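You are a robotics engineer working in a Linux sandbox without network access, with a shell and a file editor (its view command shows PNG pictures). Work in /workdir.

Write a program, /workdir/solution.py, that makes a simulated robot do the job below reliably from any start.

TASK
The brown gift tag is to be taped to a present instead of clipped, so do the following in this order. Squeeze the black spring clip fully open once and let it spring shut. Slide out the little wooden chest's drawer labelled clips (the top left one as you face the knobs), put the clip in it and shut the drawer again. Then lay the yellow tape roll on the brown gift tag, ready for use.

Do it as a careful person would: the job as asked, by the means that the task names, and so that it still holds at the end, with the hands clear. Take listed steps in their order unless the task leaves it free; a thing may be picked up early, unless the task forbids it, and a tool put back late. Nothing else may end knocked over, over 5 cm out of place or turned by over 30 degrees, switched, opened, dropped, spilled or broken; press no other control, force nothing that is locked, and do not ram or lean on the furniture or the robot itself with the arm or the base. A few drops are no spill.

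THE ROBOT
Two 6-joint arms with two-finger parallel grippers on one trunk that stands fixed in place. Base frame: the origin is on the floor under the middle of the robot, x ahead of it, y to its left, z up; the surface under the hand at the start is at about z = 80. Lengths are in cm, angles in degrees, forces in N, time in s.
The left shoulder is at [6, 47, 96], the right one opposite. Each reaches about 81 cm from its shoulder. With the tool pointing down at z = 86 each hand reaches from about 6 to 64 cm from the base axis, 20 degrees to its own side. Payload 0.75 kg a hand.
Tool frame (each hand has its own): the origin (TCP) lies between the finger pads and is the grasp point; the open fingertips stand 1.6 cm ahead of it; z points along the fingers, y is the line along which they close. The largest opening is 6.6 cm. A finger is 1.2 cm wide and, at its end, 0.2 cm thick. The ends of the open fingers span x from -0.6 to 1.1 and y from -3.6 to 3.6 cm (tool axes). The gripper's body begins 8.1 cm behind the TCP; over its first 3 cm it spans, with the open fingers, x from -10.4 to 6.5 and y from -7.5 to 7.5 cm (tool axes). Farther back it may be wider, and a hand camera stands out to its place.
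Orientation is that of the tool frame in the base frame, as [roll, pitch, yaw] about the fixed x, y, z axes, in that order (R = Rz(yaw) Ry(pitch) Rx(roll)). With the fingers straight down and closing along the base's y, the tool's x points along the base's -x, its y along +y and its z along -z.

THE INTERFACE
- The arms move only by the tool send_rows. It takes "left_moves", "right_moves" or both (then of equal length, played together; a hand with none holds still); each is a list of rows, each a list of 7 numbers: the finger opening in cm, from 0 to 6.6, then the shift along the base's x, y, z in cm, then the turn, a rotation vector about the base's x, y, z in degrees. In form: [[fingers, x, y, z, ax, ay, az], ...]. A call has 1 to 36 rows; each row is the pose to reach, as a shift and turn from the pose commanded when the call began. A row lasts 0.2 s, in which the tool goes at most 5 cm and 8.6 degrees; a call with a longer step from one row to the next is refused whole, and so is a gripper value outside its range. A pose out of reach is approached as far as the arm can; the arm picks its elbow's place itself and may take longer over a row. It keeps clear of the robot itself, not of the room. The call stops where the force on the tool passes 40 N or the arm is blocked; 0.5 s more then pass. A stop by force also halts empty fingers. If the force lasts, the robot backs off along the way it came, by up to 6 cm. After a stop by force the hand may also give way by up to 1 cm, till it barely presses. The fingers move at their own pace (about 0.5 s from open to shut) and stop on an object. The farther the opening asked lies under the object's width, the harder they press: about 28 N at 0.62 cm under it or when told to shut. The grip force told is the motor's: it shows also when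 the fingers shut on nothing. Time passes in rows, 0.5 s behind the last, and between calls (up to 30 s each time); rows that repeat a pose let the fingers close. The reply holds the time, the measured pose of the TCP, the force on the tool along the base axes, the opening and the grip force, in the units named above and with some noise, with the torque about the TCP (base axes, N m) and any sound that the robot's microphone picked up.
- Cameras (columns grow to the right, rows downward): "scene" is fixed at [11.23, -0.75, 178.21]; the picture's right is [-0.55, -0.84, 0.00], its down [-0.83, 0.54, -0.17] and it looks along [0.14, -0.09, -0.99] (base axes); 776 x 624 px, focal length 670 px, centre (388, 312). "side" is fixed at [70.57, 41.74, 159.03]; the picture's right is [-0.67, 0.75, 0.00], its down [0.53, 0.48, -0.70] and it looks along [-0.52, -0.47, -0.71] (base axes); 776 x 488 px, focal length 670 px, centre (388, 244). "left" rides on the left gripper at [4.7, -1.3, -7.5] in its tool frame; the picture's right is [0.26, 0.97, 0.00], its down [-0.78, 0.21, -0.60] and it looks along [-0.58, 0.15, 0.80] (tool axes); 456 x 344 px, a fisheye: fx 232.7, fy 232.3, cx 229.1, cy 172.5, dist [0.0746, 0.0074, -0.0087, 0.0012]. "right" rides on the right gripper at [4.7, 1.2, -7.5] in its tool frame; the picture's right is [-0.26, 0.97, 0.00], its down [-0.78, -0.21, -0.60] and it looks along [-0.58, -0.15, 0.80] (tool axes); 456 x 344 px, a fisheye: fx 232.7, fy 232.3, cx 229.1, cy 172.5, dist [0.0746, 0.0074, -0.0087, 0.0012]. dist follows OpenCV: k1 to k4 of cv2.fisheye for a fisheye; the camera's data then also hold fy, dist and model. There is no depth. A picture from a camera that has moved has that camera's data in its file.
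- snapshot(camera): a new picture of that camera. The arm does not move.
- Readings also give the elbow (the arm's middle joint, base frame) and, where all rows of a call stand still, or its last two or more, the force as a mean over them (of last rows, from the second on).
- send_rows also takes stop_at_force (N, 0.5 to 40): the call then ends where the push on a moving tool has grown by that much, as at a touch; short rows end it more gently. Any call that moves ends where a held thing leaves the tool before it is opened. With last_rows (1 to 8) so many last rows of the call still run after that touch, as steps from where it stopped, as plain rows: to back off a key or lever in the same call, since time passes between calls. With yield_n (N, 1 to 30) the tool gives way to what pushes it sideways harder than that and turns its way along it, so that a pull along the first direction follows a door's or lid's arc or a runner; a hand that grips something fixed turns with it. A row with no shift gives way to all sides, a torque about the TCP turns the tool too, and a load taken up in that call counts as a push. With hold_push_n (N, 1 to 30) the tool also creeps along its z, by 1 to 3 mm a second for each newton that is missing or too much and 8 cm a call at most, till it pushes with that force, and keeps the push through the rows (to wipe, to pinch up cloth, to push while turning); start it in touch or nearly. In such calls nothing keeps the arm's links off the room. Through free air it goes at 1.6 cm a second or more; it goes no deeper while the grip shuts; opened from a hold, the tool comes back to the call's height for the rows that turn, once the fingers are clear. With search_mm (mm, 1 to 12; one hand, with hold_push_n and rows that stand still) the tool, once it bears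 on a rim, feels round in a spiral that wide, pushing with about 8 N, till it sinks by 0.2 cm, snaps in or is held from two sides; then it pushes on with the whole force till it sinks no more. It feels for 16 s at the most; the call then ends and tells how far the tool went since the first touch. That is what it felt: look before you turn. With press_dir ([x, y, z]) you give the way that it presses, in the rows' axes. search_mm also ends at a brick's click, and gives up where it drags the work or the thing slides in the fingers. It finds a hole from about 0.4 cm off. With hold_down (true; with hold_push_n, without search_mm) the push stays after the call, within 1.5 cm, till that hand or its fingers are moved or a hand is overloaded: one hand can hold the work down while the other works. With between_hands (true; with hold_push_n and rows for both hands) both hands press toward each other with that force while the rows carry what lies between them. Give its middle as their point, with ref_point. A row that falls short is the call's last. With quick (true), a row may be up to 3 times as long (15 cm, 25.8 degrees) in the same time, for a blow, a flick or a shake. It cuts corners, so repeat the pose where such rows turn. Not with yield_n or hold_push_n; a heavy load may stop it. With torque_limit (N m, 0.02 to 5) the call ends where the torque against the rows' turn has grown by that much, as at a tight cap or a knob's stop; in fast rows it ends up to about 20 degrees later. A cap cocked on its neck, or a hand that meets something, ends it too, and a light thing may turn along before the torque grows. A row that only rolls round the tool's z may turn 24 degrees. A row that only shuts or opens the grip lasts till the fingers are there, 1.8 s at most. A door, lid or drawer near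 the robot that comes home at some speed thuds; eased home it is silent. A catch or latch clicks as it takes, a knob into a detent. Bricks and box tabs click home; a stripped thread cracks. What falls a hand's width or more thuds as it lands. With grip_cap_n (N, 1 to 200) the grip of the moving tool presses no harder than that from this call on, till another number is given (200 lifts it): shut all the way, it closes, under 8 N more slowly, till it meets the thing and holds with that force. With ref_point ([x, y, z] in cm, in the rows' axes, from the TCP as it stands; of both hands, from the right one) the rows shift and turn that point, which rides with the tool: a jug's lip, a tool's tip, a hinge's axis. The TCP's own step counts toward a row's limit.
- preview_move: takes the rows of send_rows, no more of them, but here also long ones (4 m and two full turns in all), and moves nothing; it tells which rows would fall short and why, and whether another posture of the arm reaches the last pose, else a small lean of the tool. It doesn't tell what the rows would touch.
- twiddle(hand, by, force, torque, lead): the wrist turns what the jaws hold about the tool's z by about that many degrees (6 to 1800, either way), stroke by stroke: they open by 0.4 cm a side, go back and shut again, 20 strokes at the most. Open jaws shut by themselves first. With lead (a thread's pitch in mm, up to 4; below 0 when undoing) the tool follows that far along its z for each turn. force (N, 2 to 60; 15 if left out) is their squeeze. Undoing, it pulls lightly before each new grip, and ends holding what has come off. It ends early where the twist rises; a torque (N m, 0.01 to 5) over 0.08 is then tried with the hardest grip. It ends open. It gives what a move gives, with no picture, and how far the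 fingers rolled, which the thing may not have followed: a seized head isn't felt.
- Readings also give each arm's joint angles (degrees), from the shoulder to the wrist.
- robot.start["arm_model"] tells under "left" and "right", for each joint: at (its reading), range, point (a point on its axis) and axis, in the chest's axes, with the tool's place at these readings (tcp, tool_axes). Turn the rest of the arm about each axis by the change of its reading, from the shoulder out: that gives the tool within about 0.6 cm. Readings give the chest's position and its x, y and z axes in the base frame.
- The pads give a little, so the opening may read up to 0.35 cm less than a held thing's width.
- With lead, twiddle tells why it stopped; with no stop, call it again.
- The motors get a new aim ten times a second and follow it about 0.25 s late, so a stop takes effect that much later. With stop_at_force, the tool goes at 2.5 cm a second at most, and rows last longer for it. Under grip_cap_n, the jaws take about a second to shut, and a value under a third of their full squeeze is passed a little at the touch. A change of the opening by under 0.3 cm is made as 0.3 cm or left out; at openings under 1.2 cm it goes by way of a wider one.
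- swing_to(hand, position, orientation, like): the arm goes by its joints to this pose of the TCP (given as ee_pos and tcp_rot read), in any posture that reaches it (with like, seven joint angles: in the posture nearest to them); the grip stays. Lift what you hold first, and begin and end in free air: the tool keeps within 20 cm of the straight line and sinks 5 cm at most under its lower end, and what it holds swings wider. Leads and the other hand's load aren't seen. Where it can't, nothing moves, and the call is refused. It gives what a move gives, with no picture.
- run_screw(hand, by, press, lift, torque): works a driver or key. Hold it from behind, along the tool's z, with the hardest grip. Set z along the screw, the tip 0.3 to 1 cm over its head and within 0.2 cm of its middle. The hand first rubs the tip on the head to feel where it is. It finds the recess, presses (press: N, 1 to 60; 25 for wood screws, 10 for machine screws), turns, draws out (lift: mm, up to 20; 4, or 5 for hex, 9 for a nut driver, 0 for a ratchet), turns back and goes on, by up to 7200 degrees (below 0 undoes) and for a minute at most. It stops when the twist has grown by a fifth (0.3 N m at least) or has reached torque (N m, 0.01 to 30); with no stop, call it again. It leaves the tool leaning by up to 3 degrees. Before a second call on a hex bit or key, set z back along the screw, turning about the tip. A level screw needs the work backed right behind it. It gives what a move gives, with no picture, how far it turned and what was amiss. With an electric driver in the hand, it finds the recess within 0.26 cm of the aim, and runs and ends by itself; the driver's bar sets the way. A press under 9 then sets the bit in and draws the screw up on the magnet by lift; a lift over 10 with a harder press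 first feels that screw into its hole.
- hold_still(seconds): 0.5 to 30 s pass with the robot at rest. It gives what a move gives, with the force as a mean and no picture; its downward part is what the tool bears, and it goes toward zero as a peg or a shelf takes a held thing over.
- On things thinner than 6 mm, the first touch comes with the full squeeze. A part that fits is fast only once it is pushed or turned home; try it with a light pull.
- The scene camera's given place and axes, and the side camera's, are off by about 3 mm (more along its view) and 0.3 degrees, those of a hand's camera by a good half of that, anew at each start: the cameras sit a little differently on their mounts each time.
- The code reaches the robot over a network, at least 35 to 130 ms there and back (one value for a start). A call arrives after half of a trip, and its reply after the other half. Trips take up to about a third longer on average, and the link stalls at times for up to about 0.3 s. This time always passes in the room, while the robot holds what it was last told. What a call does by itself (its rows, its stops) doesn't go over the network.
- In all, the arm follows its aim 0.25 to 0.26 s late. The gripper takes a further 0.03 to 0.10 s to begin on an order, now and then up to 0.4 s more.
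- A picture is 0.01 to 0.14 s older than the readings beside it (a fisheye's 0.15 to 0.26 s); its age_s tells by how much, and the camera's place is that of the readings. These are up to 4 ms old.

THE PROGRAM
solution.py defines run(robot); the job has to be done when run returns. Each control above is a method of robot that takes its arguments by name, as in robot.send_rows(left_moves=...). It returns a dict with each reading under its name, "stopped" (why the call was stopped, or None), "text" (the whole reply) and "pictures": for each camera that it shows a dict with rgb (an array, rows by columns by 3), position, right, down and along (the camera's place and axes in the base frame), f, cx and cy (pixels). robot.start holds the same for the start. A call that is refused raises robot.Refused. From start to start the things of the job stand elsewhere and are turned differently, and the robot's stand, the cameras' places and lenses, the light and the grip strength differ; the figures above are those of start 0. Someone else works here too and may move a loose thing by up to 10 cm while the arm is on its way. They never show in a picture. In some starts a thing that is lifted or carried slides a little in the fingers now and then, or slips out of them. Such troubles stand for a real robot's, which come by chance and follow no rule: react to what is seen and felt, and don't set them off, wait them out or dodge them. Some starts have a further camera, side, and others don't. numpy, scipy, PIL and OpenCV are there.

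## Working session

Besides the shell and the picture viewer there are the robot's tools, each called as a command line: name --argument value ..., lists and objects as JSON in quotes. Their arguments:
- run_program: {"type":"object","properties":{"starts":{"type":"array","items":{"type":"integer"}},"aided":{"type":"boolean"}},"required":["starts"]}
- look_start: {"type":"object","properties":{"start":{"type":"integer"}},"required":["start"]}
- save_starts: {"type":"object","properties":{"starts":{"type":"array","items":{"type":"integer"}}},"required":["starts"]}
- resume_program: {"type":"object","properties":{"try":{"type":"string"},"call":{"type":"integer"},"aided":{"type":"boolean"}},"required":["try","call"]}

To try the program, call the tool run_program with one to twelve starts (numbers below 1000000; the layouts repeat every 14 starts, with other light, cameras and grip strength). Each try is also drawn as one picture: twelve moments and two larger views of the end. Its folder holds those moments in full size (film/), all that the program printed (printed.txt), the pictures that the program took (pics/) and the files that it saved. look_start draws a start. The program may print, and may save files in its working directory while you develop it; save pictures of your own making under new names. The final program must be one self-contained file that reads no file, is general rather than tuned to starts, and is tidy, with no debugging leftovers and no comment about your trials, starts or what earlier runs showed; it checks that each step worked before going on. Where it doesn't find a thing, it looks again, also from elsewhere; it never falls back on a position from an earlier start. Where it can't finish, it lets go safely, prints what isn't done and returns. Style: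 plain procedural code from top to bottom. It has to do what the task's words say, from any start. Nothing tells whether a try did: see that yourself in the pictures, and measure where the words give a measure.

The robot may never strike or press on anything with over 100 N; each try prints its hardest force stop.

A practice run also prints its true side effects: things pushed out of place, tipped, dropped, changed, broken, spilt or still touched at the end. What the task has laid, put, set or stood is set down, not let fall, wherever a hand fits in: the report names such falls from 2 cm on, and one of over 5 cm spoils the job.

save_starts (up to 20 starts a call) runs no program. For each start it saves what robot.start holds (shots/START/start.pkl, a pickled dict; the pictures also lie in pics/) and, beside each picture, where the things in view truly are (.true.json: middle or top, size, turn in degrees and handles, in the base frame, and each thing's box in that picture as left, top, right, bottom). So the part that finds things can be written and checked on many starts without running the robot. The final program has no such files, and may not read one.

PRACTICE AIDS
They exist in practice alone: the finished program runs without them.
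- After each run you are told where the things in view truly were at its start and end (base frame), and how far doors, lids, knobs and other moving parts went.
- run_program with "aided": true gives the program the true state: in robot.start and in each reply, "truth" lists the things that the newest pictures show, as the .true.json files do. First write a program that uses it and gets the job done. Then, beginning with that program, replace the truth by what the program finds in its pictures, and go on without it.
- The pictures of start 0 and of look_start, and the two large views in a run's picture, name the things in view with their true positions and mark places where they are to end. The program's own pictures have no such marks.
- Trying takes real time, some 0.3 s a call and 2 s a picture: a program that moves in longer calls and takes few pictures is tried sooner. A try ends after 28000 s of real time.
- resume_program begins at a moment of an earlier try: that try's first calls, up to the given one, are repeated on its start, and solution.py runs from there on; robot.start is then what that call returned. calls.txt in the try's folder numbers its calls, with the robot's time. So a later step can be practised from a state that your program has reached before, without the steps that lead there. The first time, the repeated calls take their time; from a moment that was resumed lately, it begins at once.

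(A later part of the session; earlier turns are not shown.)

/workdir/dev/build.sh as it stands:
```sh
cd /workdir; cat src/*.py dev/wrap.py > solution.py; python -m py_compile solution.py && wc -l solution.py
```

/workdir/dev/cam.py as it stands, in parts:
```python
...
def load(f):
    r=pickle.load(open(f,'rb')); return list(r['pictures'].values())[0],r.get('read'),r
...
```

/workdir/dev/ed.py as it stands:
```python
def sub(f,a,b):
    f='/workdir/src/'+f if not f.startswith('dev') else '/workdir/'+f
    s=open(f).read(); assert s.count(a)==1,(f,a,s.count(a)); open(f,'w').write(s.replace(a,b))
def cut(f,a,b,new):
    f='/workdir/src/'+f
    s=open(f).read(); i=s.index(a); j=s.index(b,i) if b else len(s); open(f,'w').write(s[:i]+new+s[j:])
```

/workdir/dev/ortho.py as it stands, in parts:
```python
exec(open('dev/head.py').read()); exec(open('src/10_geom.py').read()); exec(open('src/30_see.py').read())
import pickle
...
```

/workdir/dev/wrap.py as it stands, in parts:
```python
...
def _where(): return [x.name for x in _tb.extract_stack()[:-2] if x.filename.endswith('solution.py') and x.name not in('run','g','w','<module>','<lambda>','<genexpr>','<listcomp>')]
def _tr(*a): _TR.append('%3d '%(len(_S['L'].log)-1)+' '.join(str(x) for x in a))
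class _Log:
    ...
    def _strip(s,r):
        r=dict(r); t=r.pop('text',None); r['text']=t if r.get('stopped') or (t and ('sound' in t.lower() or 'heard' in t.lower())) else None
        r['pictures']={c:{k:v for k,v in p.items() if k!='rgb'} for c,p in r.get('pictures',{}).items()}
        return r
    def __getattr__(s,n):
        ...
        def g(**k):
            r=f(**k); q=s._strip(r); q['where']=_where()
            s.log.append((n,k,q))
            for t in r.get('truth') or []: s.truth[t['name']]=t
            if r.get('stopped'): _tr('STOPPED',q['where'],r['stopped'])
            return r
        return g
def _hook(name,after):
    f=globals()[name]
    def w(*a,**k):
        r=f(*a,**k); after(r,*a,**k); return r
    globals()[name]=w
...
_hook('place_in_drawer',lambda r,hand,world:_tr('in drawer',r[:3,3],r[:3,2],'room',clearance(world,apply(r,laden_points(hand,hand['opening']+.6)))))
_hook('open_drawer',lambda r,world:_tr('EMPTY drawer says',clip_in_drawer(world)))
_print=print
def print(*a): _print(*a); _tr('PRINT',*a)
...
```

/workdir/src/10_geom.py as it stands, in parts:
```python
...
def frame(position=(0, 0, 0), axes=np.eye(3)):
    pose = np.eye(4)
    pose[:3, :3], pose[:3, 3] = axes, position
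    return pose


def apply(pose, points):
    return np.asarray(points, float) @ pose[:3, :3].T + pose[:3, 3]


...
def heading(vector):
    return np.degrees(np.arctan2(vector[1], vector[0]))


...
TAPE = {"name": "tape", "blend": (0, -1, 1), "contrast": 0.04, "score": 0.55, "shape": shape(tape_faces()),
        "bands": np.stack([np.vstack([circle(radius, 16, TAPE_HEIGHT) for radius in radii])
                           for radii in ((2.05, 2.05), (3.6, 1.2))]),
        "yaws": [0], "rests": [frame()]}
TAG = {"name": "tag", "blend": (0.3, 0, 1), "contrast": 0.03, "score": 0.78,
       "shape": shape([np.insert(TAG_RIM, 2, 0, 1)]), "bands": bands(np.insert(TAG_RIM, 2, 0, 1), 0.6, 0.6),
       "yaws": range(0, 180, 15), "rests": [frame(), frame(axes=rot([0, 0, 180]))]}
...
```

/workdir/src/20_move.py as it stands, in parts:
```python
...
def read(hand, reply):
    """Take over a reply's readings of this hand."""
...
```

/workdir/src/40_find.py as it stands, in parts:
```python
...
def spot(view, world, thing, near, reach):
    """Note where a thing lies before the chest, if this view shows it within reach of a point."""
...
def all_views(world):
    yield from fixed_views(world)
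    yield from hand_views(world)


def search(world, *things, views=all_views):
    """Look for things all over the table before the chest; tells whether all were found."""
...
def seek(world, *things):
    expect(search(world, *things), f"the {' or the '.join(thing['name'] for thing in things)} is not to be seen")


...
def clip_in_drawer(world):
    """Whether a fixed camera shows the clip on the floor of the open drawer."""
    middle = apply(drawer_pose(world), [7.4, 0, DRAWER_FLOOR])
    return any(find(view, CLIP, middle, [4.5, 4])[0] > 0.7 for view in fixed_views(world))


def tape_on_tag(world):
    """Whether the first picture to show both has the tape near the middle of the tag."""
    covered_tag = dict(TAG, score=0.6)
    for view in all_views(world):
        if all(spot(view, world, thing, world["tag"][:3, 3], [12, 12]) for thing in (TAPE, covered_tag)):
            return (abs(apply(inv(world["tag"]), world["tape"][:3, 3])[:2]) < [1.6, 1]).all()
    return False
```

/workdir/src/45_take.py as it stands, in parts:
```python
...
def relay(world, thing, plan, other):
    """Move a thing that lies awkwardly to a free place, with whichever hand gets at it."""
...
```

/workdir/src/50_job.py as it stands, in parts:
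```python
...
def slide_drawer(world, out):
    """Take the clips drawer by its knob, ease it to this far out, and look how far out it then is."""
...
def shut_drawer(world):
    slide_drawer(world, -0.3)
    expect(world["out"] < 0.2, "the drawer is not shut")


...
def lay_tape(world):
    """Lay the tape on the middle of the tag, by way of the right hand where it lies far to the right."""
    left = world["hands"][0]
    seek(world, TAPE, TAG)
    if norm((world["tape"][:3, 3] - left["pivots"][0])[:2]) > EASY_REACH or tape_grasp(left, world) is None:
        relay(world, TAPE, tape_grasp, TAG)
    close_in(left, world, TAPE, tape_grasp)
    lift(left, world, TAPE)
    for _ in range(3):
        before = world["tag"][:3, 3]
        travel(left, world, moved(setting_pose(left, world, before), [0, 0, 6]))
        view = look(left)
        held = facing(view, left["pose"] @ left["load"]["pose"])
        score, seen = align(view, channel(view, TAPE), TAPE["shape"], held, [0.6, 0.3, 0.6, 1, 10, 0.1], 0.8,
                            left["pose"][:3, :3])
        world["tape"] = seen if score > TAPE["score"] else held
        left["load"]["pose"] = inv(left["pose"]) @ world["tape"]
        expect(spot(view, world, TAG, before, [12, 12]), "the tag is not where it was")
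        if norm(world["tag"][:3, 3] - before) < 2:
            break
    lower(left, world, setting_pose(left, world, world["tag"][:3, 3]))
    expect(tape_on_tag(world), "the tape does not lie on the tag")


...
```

```bash
cd /workdir; cat > dev/tr.py <<'E'
import pickle,sys
name=sys.argv[1]
for d in sys.argv[2:]:
    L=pickle.load(open(d+'/log.pkl','rb')); last=None; print('==',d)
    for i,(n,k,q) in enumerate(L):
        for t in q.get('truth') or []:
            if t['name'].endswith(name):
                p=t.get('middle'),t.get('turn',t.get('turned'))
                if p!=last: print(i,q.get('where'),{a:b for a,b in t.items() if a not in('box','size','name','handles')}); last=p
E
python dev/tr.py "gift tag" runs/012_start46 runs/012_start45 | cut -c1-200; grep -n "lower\|lift\|close_in" runs/012_start46/trace.txt | cut -c1-170 | sed 's/  */ /g'
```

```text
== runs/012_start46
0 None {'centre': [29.0, 21.0, 80.0], 'yaw': -90.0, 'tilt': 0, 'foot_top_z': [80.0, 80.0]}
== runs/012_start45
0 None {'centre': [29.0, 21.0, 80.0], 'yaw': -90.0, 'tilt': 0, 'foot_top_z': [80.0, 80.0]}
31: 28 go close_in left to [27.44 21.32 83.05] calls 1 miss [-0.07 -0.11 0.08 -0.24 -0.16 0.04]
32: 29 move close_in left to [27.61 21.32 82.07] miss [-0.04 0.07 -0.09 -0.25 0.08 0.01] F [1.4, -3.2, 5.7]
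33: 30 grip lift left 0 14 -> 3.16 12.4 [('spring clip jaw', -0.0), ('clips drawer', 0.0)]
34: 31 move lift left to [27.62 21.47 85.4 ] miss [-0.1 0.11 -0.06 0.45 0.23 0.19] F [-0.5, 1.1, -10.5]
51: 53 go lower left to [27.44 21.47 82.89] calls 1 miss [ 0.06 0.12 0.11 -0.08 0.3 0.11]
52: 54 move lower left to [27.62 21.47 81.9 ] miss [ 0.18 0.01 -0.01 -0.01 -0.4 -0.1 ] F [1.2, -1.8, 9.3]
53: 54 go lower left to [27.62 21.47 81.9 ] calls 0 miss [ 0.18 0.01 -0.01 -0.01 -0.4 -0.1 ]
54: 55 grip lower left 4.65 200 -> 4.65 0.1 [('spring clip jaw', -0.0), ('clips drawer', 0.0)]
55: 56 move lower left to [26.51 21.5 88.79] miss [-0.4 -0.16 -0.21 0.07 0.04 0.02] F [-1.1, 2.3, -10.0]
56: 57 grip lower left 6.6 200 -> 6.55 0.0 [('spring clip jaw', -0.0), ('clips drawer', 0.0)]
87: 82 go close_in left to [28.58 21.48 83.14] calls 1 miss [ 0.08 0.04 0.05 -0.12 0.01 0.03]
88: 83 move close_in left to [28.75 21.48 82.15] miss [-0.01 0.04 0.03 -0.14 -0.18 0.1 ] F [2.9, -3.0, 7.0]
89: 84 grip lift left 0 14 -> 3.16 12.0 [('spring clip jaw', -0.0), ('clips drawer', 10.47)]
90: 85 move lift left to [28.68 21.66 85.54] miss [ 0.06 -0.22 0.07 -0.14 0.16 -0.02] F [-1.6, 1.7, -9.9]
96: 92 go lower left to [46.53 6.28 92.45] calls 2 miss [-0.15 -0.01 -0.23 0.23 0.52 -0.35]
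97: 93 move lower left to [46.64 6.22 91.46] miss [-0.01 0.01 -0.16 -0.12 -0.19 0.15] F [-0.5, 0.6, 1.9]
98: 93 go lower left to [46.64 6.22 91.46] calls 0 miss [-0.01 0.01 -0.16 -0.12 -0.19 0.15]
99: 94 grip lower left 3.7600000000000002 200 -> 3.68 0.0 [('spring clip jaw', -0.0), ('clips drawer', 10.5)]
100: 95 move lower left to [45.75 6.59 98.29] miss [ 0.12 0.26 -0.08 0.18 0.04 0.58] F [-2.2, 2.7, -9.1]
101: 96 grip lower left 6.6 200 -> 6.57 0.0 [('spring clip jaw', -0.0), ('clips drawer', 10.5)]
134:123 go close_in left to [34.74 -2.02 83.23] calls 1 miss [ 0.01 -0.02 -0.14 0.03 -0.03 -0. ]
135:124 move close_in left to [34.96 -2.15 82.26] miss [ 0. 0.12 -0.02 0.03 -0.02 -0.02] F [-9.8, 18.0, 3.0]
136:125 grip lift left 0 14 -> 4.6 12.1 [('spring clip jaw', -0.0), ('clips drawer', -0.0)]
137:126 move lift left to [35.13 -2.22 85.77] miss [-0.1 0.28 -0.4 0.68 0.52 0.08] F [-1.7, 3.5, -8.7]
142:132 go lower left to [28.43 21.95 83.51] calls 2 miss [ 0.11 -0.14 0.06 -0.16 -0.23 0.1 ]
143:133 move lower left to [28.68 21.86 82.54] miss [ 0.1 0. 0.11 -0.4 0.01 0.09] F [0.5, -2.7, 6.7]
144:133 go lower left to [28.68 21.86 82.54] calls 0 miss [ 0.1 0. 0.11 -0.4 0.01 0.09]
145:134 grip lower left 6.1 200 -> 6.1 0.1 [('spring clip jaw', -0.0), ('clips drawer', -0.0)]
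146:135 move lower left to [27. 22.6 89.38] miss [ 0.1 -0.12 0.11 0.16 -0.17 0.16] F [-0.6, 0.9, -10.7]
147:136 grip lower left 6.6 200 -> 6.6 0.1 [('spring clip jaw', -0.0), ('clips drawer', -0.0)]
```

```bash
cd /workdir; sed -i "s/p=t.get('middle'),t.get('turn',t.get('turned'))/p=t.get('centre'),t.get('yaw'),t.get('tilt')/" dev/tr.py; python dev/tr.py "gift tag" runs/012_start46 runs/012_start45 | cut -c1-200; python dev/tr.py "spring clip" runs/012_start46 runs/012_start45 | cut -c1-200
```

```text
== runs/012_start46
0 None {'centre': [29.0, 21.0, 80.0], 'yaw': -90.0, 'tilt': 0, 'foot_top_z': [80.0, 80.0]}
30 ['squeeze_clip', 'lift', 'set_grip', 'send'] {'centre': [29.1, 21.7, 80.0], 'yaw': -90.0, 'tilt': 0, 'foot_top_z': [80.0, 80.0]}
31 ['squeeze_clip', 'lift', 'move', 'send'] {'centre': [29.0, 21.7, 80.0], 'yaw': -90.0, 'tilt': 0, 'foot_top_z': [80.0, 80.0]}
55 ['squeeze_clip', 'free_hands', 'lower', 'set_grip', 'send'] {'centre': [29.0, 21.6, 80.0], 'yaw': -90.0, 'tilt': 0, 'foot_top_z': [80.0, 80.0]}
56 ['squeeze_clip', 'free_hands', 'lower', 'move', 'send'] {'centre': [28.9, 21.6, 80.0], 'yaw': -90.0, 'tilt': 0, 'foot_top_z': [80.0, 80.0]}
== runs/012_start45
0 None {'centre': [29.0, 21.0, 80.0], 'yaw': -90.0, 'tilt': 0, 'foot_top_z': [80.0, 80.0]}
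29 ['squeeze_clip', 'close_in', 'move', 'send'] {'centre': [29.0, 20.9, 80.0], 'yaw': -90.0, 'tilt': 0, 'foot_top_z': [80.0, 80.0]}
30 ['squeeze_clip', 'lift', 'set_grip', 'send'] {'centre': [29.1, 21.1, 80.0], 'yaw': -90.0, 'tilt': 0, 'foot_top_z': [80.0, 80.0]}
50 ['squeeze_clip', 'free_hands', 'lower', 'move', 'send'] {'centre': [29.3, 21.1, 80.0], 'yaw': -90.0, 'tilt': 0, 'foot_top_z': [80.0, 80.0]}
== runs/012_start46
0 None {'centre': [29.1, 21.0, 80.6], 'yaw': -90.0, 'tilt': 0, 'foot_top_z': [80.0, 81.2]}
30 ['squeeze_clip', 'lift', 'set_grip', 'send'] {'centre': [29.2, 21.2, 80.6], 'yaw': -89.0, 'tilt': 1, 'foot_top_z': [80.0, 81.2]}
31 ['squeeze_clip', 'lift', 'move', 'send'] {'centre': [29.1, 21.3, 84.1], 'yaw': -89.0, 'tilt': 1, 'foot_top_z': [83.5, 84.6]}
32 ['squeeze_clip', 'pinch_held_clip', 'travel', 'go', 'move', 'send'] {'centre': [30.9, 10.0, 86.5], 'yaw': -88.0, 'tilt': 45, 'foot_top_z': [84.9, 88.0]}
33 ['squeeze_clip', 'pinch_held_clip', 'travel', 'go', 'move', 'send'] {'centre': [30.9, 10.1, 86.3], 'yaw': -88.0, 'tilt': 45, 'foot_top_z': [84.8, 87.9]}
34 ['squeeze_clip', 'pinch_held_clip', 'travel', 'go', 'move', 'send'] {'centre': [30.8, 10.1, 86.3], 'yaw': -88.0, 'tilt': 44, 'foot_top_z': [84.7, 87.8]}
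36 ['squeeze_clip', 'pinch_held_clip', 'set_grip', 'send'] {'centre': [30.8, 10.1, 86.2], 'yaw': -88.0, 'tilt': 44, 'foot_top_z': [84.7, 87.8]}
37 ['squeeze_clip', 'pinch_held_clip', 'travel', 'go', 'move', 'send'] {'centre': [30.8, 10.2, 86.2], 'yaw': -88.0, 'tilt': 44, 'foot_top_z': [84.7, 87.8]}
42 ['squeeze_clip', 'pinch_held_clip', 'travel', 'go', 'move', 'send'] {'centre': [30.8, 10.2, 86.1], 'yaw': -88.0, 'tilt': 44, 'foot_top_z': [84.6, 87.7]}
46 ['squeeze_clip', 'pinch_held_clip', 'pinch', 'set_grip', 'send'] {'centre': [30.7, 10.1, 86.0], 'yaw': -89.0, 'tilt': 45, 'foot_top_z': [84.1, 88.0]}
47 ['squeeze_clip', 'pinch_held_clip', 'pinch', 'set_grip', 'send'] {'centre': [30.7, 10.1, 86.0], 'yaw': -89.0, 'tilt': 44, 'foot_top_z': [84.4, 87.7]}
51 ['squeeze_clip', 'free_hands', 'lower', 'travel', 'go', 'move', 'send'] {'centre': [29.1, 21.1, 83.7], 'yaw': -90.0, 'tilt': 2, 'foot_top_z': [83.0, 84.3]}
52 ['squeeze_clip', 'free_hands', 'lower', 'travel', 'go', 'move', 'send'] {'centre': [28.5, 21.2, 83.5], 'yaw': -90.0, 'tilt': 3, 'foot_top_z': [82.8, 84.2]}
53 ['squeeze_clip', 'free_hands', 'lower', 'go', 'move', 'send'] {'centre': [29.0, 21.3, 81.6], 'yaw': -90.0, 'tilt': 4, 'foot_top_z': [80.9, 82.3]}
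54 ['squeeze_clip', 'free_hands', 'lower', 'move', 'send'] {'centre': [29.3, 21.1, 80.6], 'yaw': -91.0, 'tilt': 0, 'foot_top_z': [80.0, 81.2]}
55 ['squeeze_clip', 'free_hands', 'lower', 'set_grip', 'send'] {'centre': [29.2, 21.1, 80.6], 'yaw': -91.0, 'tilt': 0, 'foot_top_z': [80.0, 81.2]}
56 ['squeeze_clip', 'free_hands', 'lower', 'move', 'send'] {'centre': [29.1, 21.1, 80.6], 'yaw': -91.0, 'tilt': 0, 'foot_top_z': [80.0, 81.2]}
84 ['stow_clip', 'lift', 'set_grip', 'send'] {'centre': [29.1, 21.3, 80.6], 'yaw': -91.0, 'tilt': 0, 'foot_top_z': [80.0, 81.2]}
85 ['stow_clip', 'lift', 'move', 'send'] {'centre': [29.2, 21.1, 84.2], 'yaw': -91.0, 'tilt': 0, 'foot_top_z': [83.6, 84.7]}
86 ['stow_clip', 'travel', 'go', 'move', 'send'] {'centre': [29.3, 21.2, 100.5], 'yaw': -92.0, 'tilt': 0, 'foot_top_z': [99.9, 101.1]}
87 ['stow_clip', 'travel', 'go', 'move', 'send'] {'centre': [44.9, 7.4, 99.5], 'yaw': -76.0, 'tilt': 7, 'foot_top_z': [98.6, 100.4]}
88 ['stow_clip', 'travel', 'go', 'move', 'send'] {'centre': [46.0, 6.3, 97.8], 'yaw': -76.0, 'tilt': 7, 'foot_top_z': [96.9, 98.7]}
89 ['stow_clip', 'lower', 'travel', 'go', 'move', 'send'] {'centre': [46.5, 6.1, 92.3], 'yaw': -76.0, 'tilt': 7, 'foot_top_z': [91.4, 93.2]}
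90 ['stow_clip', 'lower', 'travel', 'go', 'move', 'send'] {'centre': [46.6, 6.1, 93.2], 'yaw': -75.0, 'tilt': 7, 'foot_top_z': [92.3, 94.1]}
91 ['stow_clip', 'lower', 'go', 'move', 'send'] {'centre': [46.9, 5.8, 91.4], 'yaw': -76.0, 'tilt': 7, 'foot_top_z': [90.5, 92.2]}
92 ['stow_clip', 'lower', 'go', 'move', 'send'] {'centre': [46.6, 5.9, 90.7], 'yaw': -76.0, 'tilt': 7, 'foot_top_z': [89.7, 91.6]}
93 ['stow_clip', 'lower', 'move', 'send'] {'centre': [46.9, 5.9, 89.8], 'yaw': -75.0, 'tilt': 5, 'foot_top_z': [89.1, 90.5]}
94 ['stow_clip', 'lower', 'set_grip', 'send'] {'centre': [46.8, 5.9, 89.6], 'yaw': -75.0, 'tilt': 0, 'foot_top_z': [89.1, 90.2]}
108 ['shut_drawer', 'slide_drawer', 'set_grip', 'send'] {'centre': [46.9, 5.9, 89.6], 'yaw': -75.0, 'tilt': 0, 'foot_top_z': [89.1, 90.2]}
109 ['shut_drawer', 'slide_drawer', 'move', 'send'] {'centre': [52.6, 5.9, 89.6], 'yaw': -75.0, 'tilt': 0, 'foot_top_z': [89.1, 90.2]}
110 ['shut_drawer', 'slide_drawer', 'move', 'send'] {'centre': [56.2, 5.9, 89.6], 'yaw': -75.0, 'tilt': 0, 'foot_top_z': [89.1, 90.2]}
111 ['shut_drawer', 'slide_drawer', 'move', 'send'] {'centre': [57.3, 5.9, 89.6], 'yaw': -75.0, 'tilt': 0, 'foot_top_z': [89.1, 90.2]}
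== runs/012_start45
0 None {'centre': [29.1, 21.0, 80.6], 'yaw': -90.0, 'tilt': 0, 'foot_top_z': [80.0, 81.2]}
29 ['squeeze_clip', 'close_in', 'move', 'send'] {'centre': [29.1, 20.9, 80.6], 'yaw': -90.0, 'tilt': 0, 'foot_top_z': [80.0, 81.2]}
30 ['squeeze_clip', 'lift', 'set_grip', 'send'] {'centre': [29.3, 21.1, 80.6], 'yaw': -91.0, 'tilt': 0, 'foot_top_z': [80.0, 81.2]}
31 ['squeeze_clip', 'lift', 'move', 'send'] {'centre': [29.2, 21.1, 84.1], 'yaw': -91.0, 'tilt': 0, 'foot_top_z': [83.5, 84.6]}
32 ['squeeze_clip', 'pinch_held_clip', 'travel', 'go', 'move', 'send'] {'centre': [30.8, 6.7, 86.1], 'yaw': -89.0, 'tilt': 44, 'foot_top_z': [84.5, 87.7]}
33 ['squeeze_clip', 'pinch_held_clip', 'travel', 'go', 'move', 'send'] {'centre': [30.9, 6.6, 86.2], 'yaw': -90.0, 'tilt': 44, 'foot_top_z': [84.6, 87.7]}
36 ['squeeze_clip', 'pinch_held_clip', 'set_grip', 'send'] {'centre': [30.9, 6.5, 86.2], 'yaw': -90.0, 'tilt': 44, 'foot_top_z': [84.6, 87.7]}
41 ['squeeze_clip', 'pinch_held_clip', 'pinch', 'set_grip', 'send'] {'centre': [31.0, 6.5, 86.2], 'yaw': -90.0, 'tilt': 44, 'foot_top_z': [84.6, 87.7]}
42 ['squeeze_clip', 'pinch_held_clip', 'pinch', 'set_grip', 'send'] {'centre': [30.9, 6.4, 86.0], 'yaw': -89.0, 'tilt': 46, 'foot_top_z': [84.1, 87.9]}
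43 ['squeeze_clip', 'pinch_held_clip', 'pinch', 'set_grip', 'send'] {'centre': [30.9, 6.4, 86.1], 'yaw': -89.0, 'tilt': 44, 'foot_top_z': [84.4, 87.7]}
45 ['squeeze_clip', 'pinch_held_clip', 'set_grip', 'send'] {'centre': [30.9, 6.4, 86.0], 'yaw': -89.0, 'tilt': 44, 'foot_top_z': [84.4, 87.7]}
47 ['squeeze_clip', 'free_hands', 'lower', 'travel', 'go', 'move', 'send'] {'centre': [29.3, 20.9, 83.8], 'yaw': -91.0, 'tilt': 7, 'foot_top_z': [82.9, 84.6]}
48 ['squeeze_clip', 'free_hands', 'lower', 'travel', 'go', 'move', 'send'] {'centre': [28.5, 21.1, 83.2], 'yaw': -91.0, 'tilt': 9, 'foot_top_z': [82.3, 84.1]}
49 ['squeeze_clip', 'free_hands', 'lower', 'go', 'move', 'send'] {'centre': [29.0, 21.1, 81.3], 'yaw': -91.0, 'tilt': 9, 'foot_top_z': [80.4, 82.2]}
50 ['squeeze_clip', 'free_hands', 'lower', 'move', 'send'] {'centre': [29.2, 21.1, 80.6], 'yaw': -90.0, 'tilt': 1, 'foot_top_z': [80.0, 81.2]}
51 ['squeeze_clip', 'free_hands', 'lower', 'set_grip', 'send'] {'centre': [29.2, 21.1, 80.6], 'yaw': -90.0, 'tilt': 0, 'foot_top_z': [80.0, 81.2]}
81 ['stow_clip', 'lift', 'set_grip', 'send'] {'centre': [29.2, 21.2, 80.6], 'yaw': -91.0, 'tilt': 0, 'foot_top_z': [80.0, 81.1]}
82 ['stow_clip', 'lift', 'move', 'send'] {'centre': [29.2, 21.1, 84.2], 'yaw': -91.0, 'tilt': 0, 'foot_top_z': [83.6, 84.7]}
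83 ['stow_clip', 'travel', 'go', 'move', 'send'] {'centre': [29.3, 20.9, 100.8], 'yaw': -91.0, 'tilt': 1, 'foot_top_z': [100.2, 101.4]}
84 ['stow_clip', 'travel', 'go', 'move', 'send'] {'centre': [44.7, 6.6, 99.6], 'yaw': -104.0, 'tilt': 1, 'foot_top_z': [99.0, 100.2]}
85 ['stow_clip', 'travel', 'go', 'move', 'send'] {'centre': [45.9, 5.3, 97.7], 'yaw': -105.0, 'tilt': 1, 'foot_top_z': [97.1, 98.3]}
86 ['stow_clip', 'lower', 'travel', 'go', 'move', 'send'] {'centre': [46.9, 5.0, 93.0], 'yaw': -105.0, 'tilt': 0, 'foot_top_z': [92.4, 93.5]}
87 ['stow_clip', 'lower', 'go', 'move', 'send'] {'centre': [47.1, 5.1, 91.0], 'yaw': -105.0, 'tilt': 0, 'foot_top_z': [90.4, 91.5]}
88 ['stow_clip', 'lower', 'move', 'send'] {'centre': [47.3, 4.9, 89.9], 'yaw': -105.0, 'tilt': 0, 'foot_top_z': [89.4, 90.5]}
89 ['stow_clip', 'lower', 'set_grip', 'send'] {'centre': [47.4, 4.9, 89.6], 'yaw': -105.0, 'tilt': 0, 'foot_top_z': [89.1, 90.2]}
104 ['shut_drawer', 'slide_drawer', 'set_grip', 'send'] {'centre': [47.5, 4.9, 89.6], 'yaw': -105.0, 'tilt': 0, 'foot_top_z': [89.1, 90.2]}
105 ['shut_drawer', 'slide_drawer', 'move', 'send'] {'centre': [52.3, 4.9, 89.6], 'yaw': -105.0, 'tilt': 0, 'foot_top_z': [89.1, 90.2]}
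106 ['shut_drawer', 'slide_drawer', 'move', 'send'] {'centre': [56.1, 4.9, 89.6], 'yaw': -105.0, 'tilt': 0, 'foot_top_z': [89.1, 90.2]}
107 ['shut_drawer', 'slide_drawer', 'move', 'send'] {'centre': [57.2, 4.9, 89.6], 'yaw': -105.0, 'tilt': 0, 'foot_top_z': [89.1, 90.2]}
```

```bash
cd /workdir; python - <<'E'
import pickle,glob,numpy as np
for d in sorted(glob.glob('runs/009_*')+glob.glob('runs/01*')):
    try: F=pickle.load(open(d+'/fits.pkl','rb')); L=pickle.load(open(d+'/log.pkl','rb'))
    except: continue
    print(d[5:],*[n+' '+' '.join('%s%.2f'%(L[f[0]][1].get('camera','h')[:2],f[2]) for f in F if f[1]==n) for n in('tag','tape')],sep=' | ')
E
```

```text
009_start20 | tag  | tape sc0.94
009_start21 | tag sc1.00 le1.00 le0.78 | tape sc0.94 sc0.94 le0.95 le0.95 le0.98 le0.87
009_start22 | tag sc1.00 le1.00 le1.00 | tape sc0.96 sc0.96 le0.98 le0.95 le0.86 le0.97
009_start23 | tag sc1.00 le1.00 le1.00 | tape sc0.95 sc0.95 le0.98 le0.95 le0.87 le0.95
009_start24 | tag sc1.00 le1.00 le0.73 | tape sc0.99 sc0.99 le0.96 le0.95 le0.98 le0.95
009_start25 | tag sc1.00 le1.00 le1.00 | tape sc0.96 sc0.96 le0.97 le0.93 le0.89 le0.96
010_start28 | tag sc1.00 le1.00 le1.00 | tape sc0.98 sc0.98 le0.96 le0.92 le0.97 le0.90
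010_start30 | tag sc1.00 sc1.00 sc1.00 sc1.00 sc1.00 | tape sc0.99 sc0.99 le0.97 le0.92 sc0.99 le0.96 le0.92 sc0.99 le0.96 le0.92 sc0.99 le0.97 le0.93 sc0.99 le0.96 le0.93
010_start31 | tag sc1.00 le1.00 le1.00 | tape sc0.99 sc0.99 ri0.97 ri0.95 le0.98 le0.97 le0.86 le0.95
010_start32 | tag sc1.00 le1.00 sc0.58 si0.65 h0.63 h0.71 sc0.56 si0.65 h0.82 le0.82 le0.78 le0.90 le0.90 sc1.00 le1.00 le1.00 | tape sc0.97 sc0.98 le0.92 le0.95 le0.92 le0.63 sc0.96 le0.64 sc0.96 le0.67 le0.80 le0.94 le0.95 le0.94 le0.78 sc0.10 si0.27 h0.38 h0.07 h0.74 le0.83 le0.82 le0.75 le0.79 le0.75
010_start33 | tag sc1.00 le1.00 le0.67 sc0.59 si0.64 h0.79 le0.89 le0.86 le0.88 le0.87 sc1.00 le1.00 le1.00 | tape sc0.99 sc0.99 le0.97 le0.96 le0.87 le0.96 sc0.94 le0.95 le0.92 le0.94 le0.98 le0.97 le0.85 sc0.91 le0.87 le0.81 le0.77 le0.95
010_start34 | tag sc1.00 le1.00 sc0.59 si0.86 sc0.58 si0.85 sc0.59 si0.86 sc0.58 si0.85 | tape sc0.97 sc0.98 le0.85 le0.92 le0.90 le0.64 sc0.95 le0.39 sc0.95 le0.38 sc0.95 le0.52 sc0.95 le0.38
010_start39 | tag sc1.00 le1.00 le1.00 | tape sc0.91 sc0.91 le0.96 le0.92 le0.92 le0.96
011_start40 | tag sc1.00 le1.00 sc1.00 | tape sc0.98 sc0.98 ri0.97 ri0.96 le0.97 le0.96 le0.91 sc0.98
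011_start41 | tag sc1.00 le1.00 sc1.00 | tape sc0.98 sc0.98 ri0.93 ri0.88 le0.98 le0.97 le0.93 sc0.90
011_start42 | tag sc1.00 le1.00 sc1.00 | tape sc0.95 sc0.94 ri0.97 ri0.95 le0.98 le0.97 le0.93 sc0.94
011_start43 | tag sc1.00 le1.00 sc0.79 | tape sc0.97 sc0.97 le0.97 le0.96 le0.81 sc0.90
011_start44 | tag sc1.00 le1.00 sc1.00 | tape sc0.93 sc0.93 ri0.97 ri0.95 le0.96 le0.96 le0.78 sc0.90
011_start48 | tag sc1.00 le1.00 sc1.00 | tape sc0.96 sc0.95 le0.96 le0.95 le0.90 sc0.94
012_start34 | tag sc1.00 le1.00 sc1.00 | tape sc0.97 sc0.97 sc0.97 le0.85 le0.83 le0.89 sc0.95
012_start39 | tag sc1.00 le1.00 sc0.77 sc0.78 si0.62 h0.77 h0.68 h0.89 le1.00 sc0.85 | tape sc0.91 sc0.91 le0.97 le0.92 le0.88 sc0.91 sc0.91 le0.96 le0.93 le0.90 sc0.89
012_start40 | tag sc1.00 le1.00 sc1.00 | tape sc0.98 sc0.98 ri0.98 ri0.96 le0.97 le0.97 le0.83 sc0.98
012_start44 | tag sc1.00 le1.00 sc1.00 | tape sc0.93 sc0.93 ri0.98 ri0.95 le0.97 le0.96 le0.82 sc0.91
012_start45 | tag sc1.00 le1.00 sc1.00 | tape sc0.94 sc0.94 ri0.98 ri0.94 le0.97 le0.97 le0.90 sc0.92
012_start46 | tag sc1.00 le1.00 sc0.88 | tape sc0.95 sc0.94 le0.97 le0.96 le0.87 sc0.94
```

```bash
cd /workdir; python - <<'E'
exec(open('dev/ed.py').read())
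cut('40_find.py','def tape_on_tag',None,'''def tape_on_tag(world):
    """Whether the first picture to show both has the tape near the middle of the tag."""
    tag = world["tag"]
    covered_tag = dict(TAG, yaws=[heading(tag[:3, 0])], rests=[frame()], score=0.72)
    for view in all_views(world):
        if spot(view, world, TAPE, tag[:3, 3], [12, 12]) and spot(view, world, covered_tag, tag[:3, 3], [3, 3]):
            return (abs(apply(inv(world["tag"]), world["tape"][:3, 3])[:2]) < [2, 1.3]).all()
    return False


''')
sub('10_geom.py','"contrast": 0.03, "score": 0.78','"contrast": 0.03, "score": 0.9')
sub('50_job.py','''    """Lay the tape on the middle of the tag, by way of the right hand where it lies far to the right."""
    left = world["hands"][0]
    seek(world, TAPE, TAG)
''','''    """Lay the tape on the middle of the tag. Where it hides the tag or lies far off, move it first."""
    left = world["hands"][0]
    seek(world, TAPE)
    if not search(world, TAG):
        relay(world, TAPE, tape_grasp, TAPE)
        seek(world, TAG)
''')
sub('50_job.py','slide_drawer(world, -0.3)','slide_drawer(world, -0.15)')
sub('dev/wrap.py','''_hook('open_drawer',lambda r,world:_tr('EMPTY drawer says',clip_in_drawer(world)))
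''','')
sub('dev/wrap.py','''            r=f(**k); q=s._strip(r); q['where']=_where()
''','''            r=_inject(s,n,f,k) if _FAULTS else f(**k); q=s._strip(r); q['where']=_where()
''')
sub('dev/wrap.py','''def _hook(name,after):''','''_FAULTS=[]
def _inject(s,n,f,k):
    """fault = (job, which carrying move of that job, share of its rows)"""
    if 'fault' not in _S:
        _S['fault']=_FAULTS[int(abs(s.start['pictures']['scene']['position'][0])*1000+abs(s.start['left_ee_pos'][0])*100)%len(_FAULTS)]; _S['count']=0
        print('FAULT',_S['fault'])
    key=[a for a in k if a.endswith('_moves')]; wh=_where(); F=_S['fault']
    if F and key and k[key[0]][0][0]==0 and wh[0]==F[0] and 'move' in wh and 'slide_drawer' not in wh and 'relay' not in wh and len(k[key[0]])>5:
        _S['count']+=1
        if _S['count']==F[1]:
            _S['fault']=None; rows=k[key[0]]; m=max(1,int((len(rows)-2)*F[2])); side=key[0][:-6]
            o=5.6 if F[0]=='lay_tape' else 4.2
            r=f(**{key[0]:rows[:m]+[[o]+x[1:] for x in rows[m:m+2]]+[[o]+rows[m+1][1:]]*2}); print('dropped at',r[side+'_ee_pos'])
            r=f(**{key[0]:[[0,0,0,0,0,0,0]]*3}); r['stopped']='the held thing left the tool'
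            _S['resync']=side; return r
    return f(**k)
def _hook(name,after):''')
E
grep -n "^_FAULTS" dev/wrap.py
```

```text
25:_FAULTS=[]
```

```bash
cd /workdir; python - <<'E'
exec(open('dev/ed.py').read())
sub('dev/wrap.py','''_FAULTS=[]
''','''_FAULTS=dict(%FAULTS%)
''')
sub('dev/wrap.py','''_S['fault']=_FAULTS[int(abs(s.start['pictures']['scene']['position'][0])*1000+abs(s.start['left_ee_pos'][0])*100)%len(_FAULTS)]; _S['count']=0''','''import os; _S['fault']=_FAULTS.get(int(os.getcwd().split('start')[-1]) if 'start' in os.getcwd() else -1) or list(_FAULTS.values())[int(abs(s.start['pictures']['scene']['position'][0])*1000+abs(s.start['left_ee_pos'][0])*100)%len(_FAULTS)]; _S['count']=0''')
E
cat > dev/build.sh <<'E'
cd /workdir; cat src/*.py > solution.py; sed "s/%FAULTS%/${1:-[]}/" dev/wrap.py >> solution.py; python -m py_compile solution.py && wc -l solution.py
E
sh dev/build.sh "{50:('stow_clip',2,.9),51:('stow_clip',3,.25),52:('stow_clip',3,.45),53:('stow_clip',3,.6),54:('stow_clip',3,.75),55:('lay_tape',2,.5),56:('lay_tape',2,.99),57:('squeeze_clip',2,.99)}"
```

```text
1140 solution.py
```

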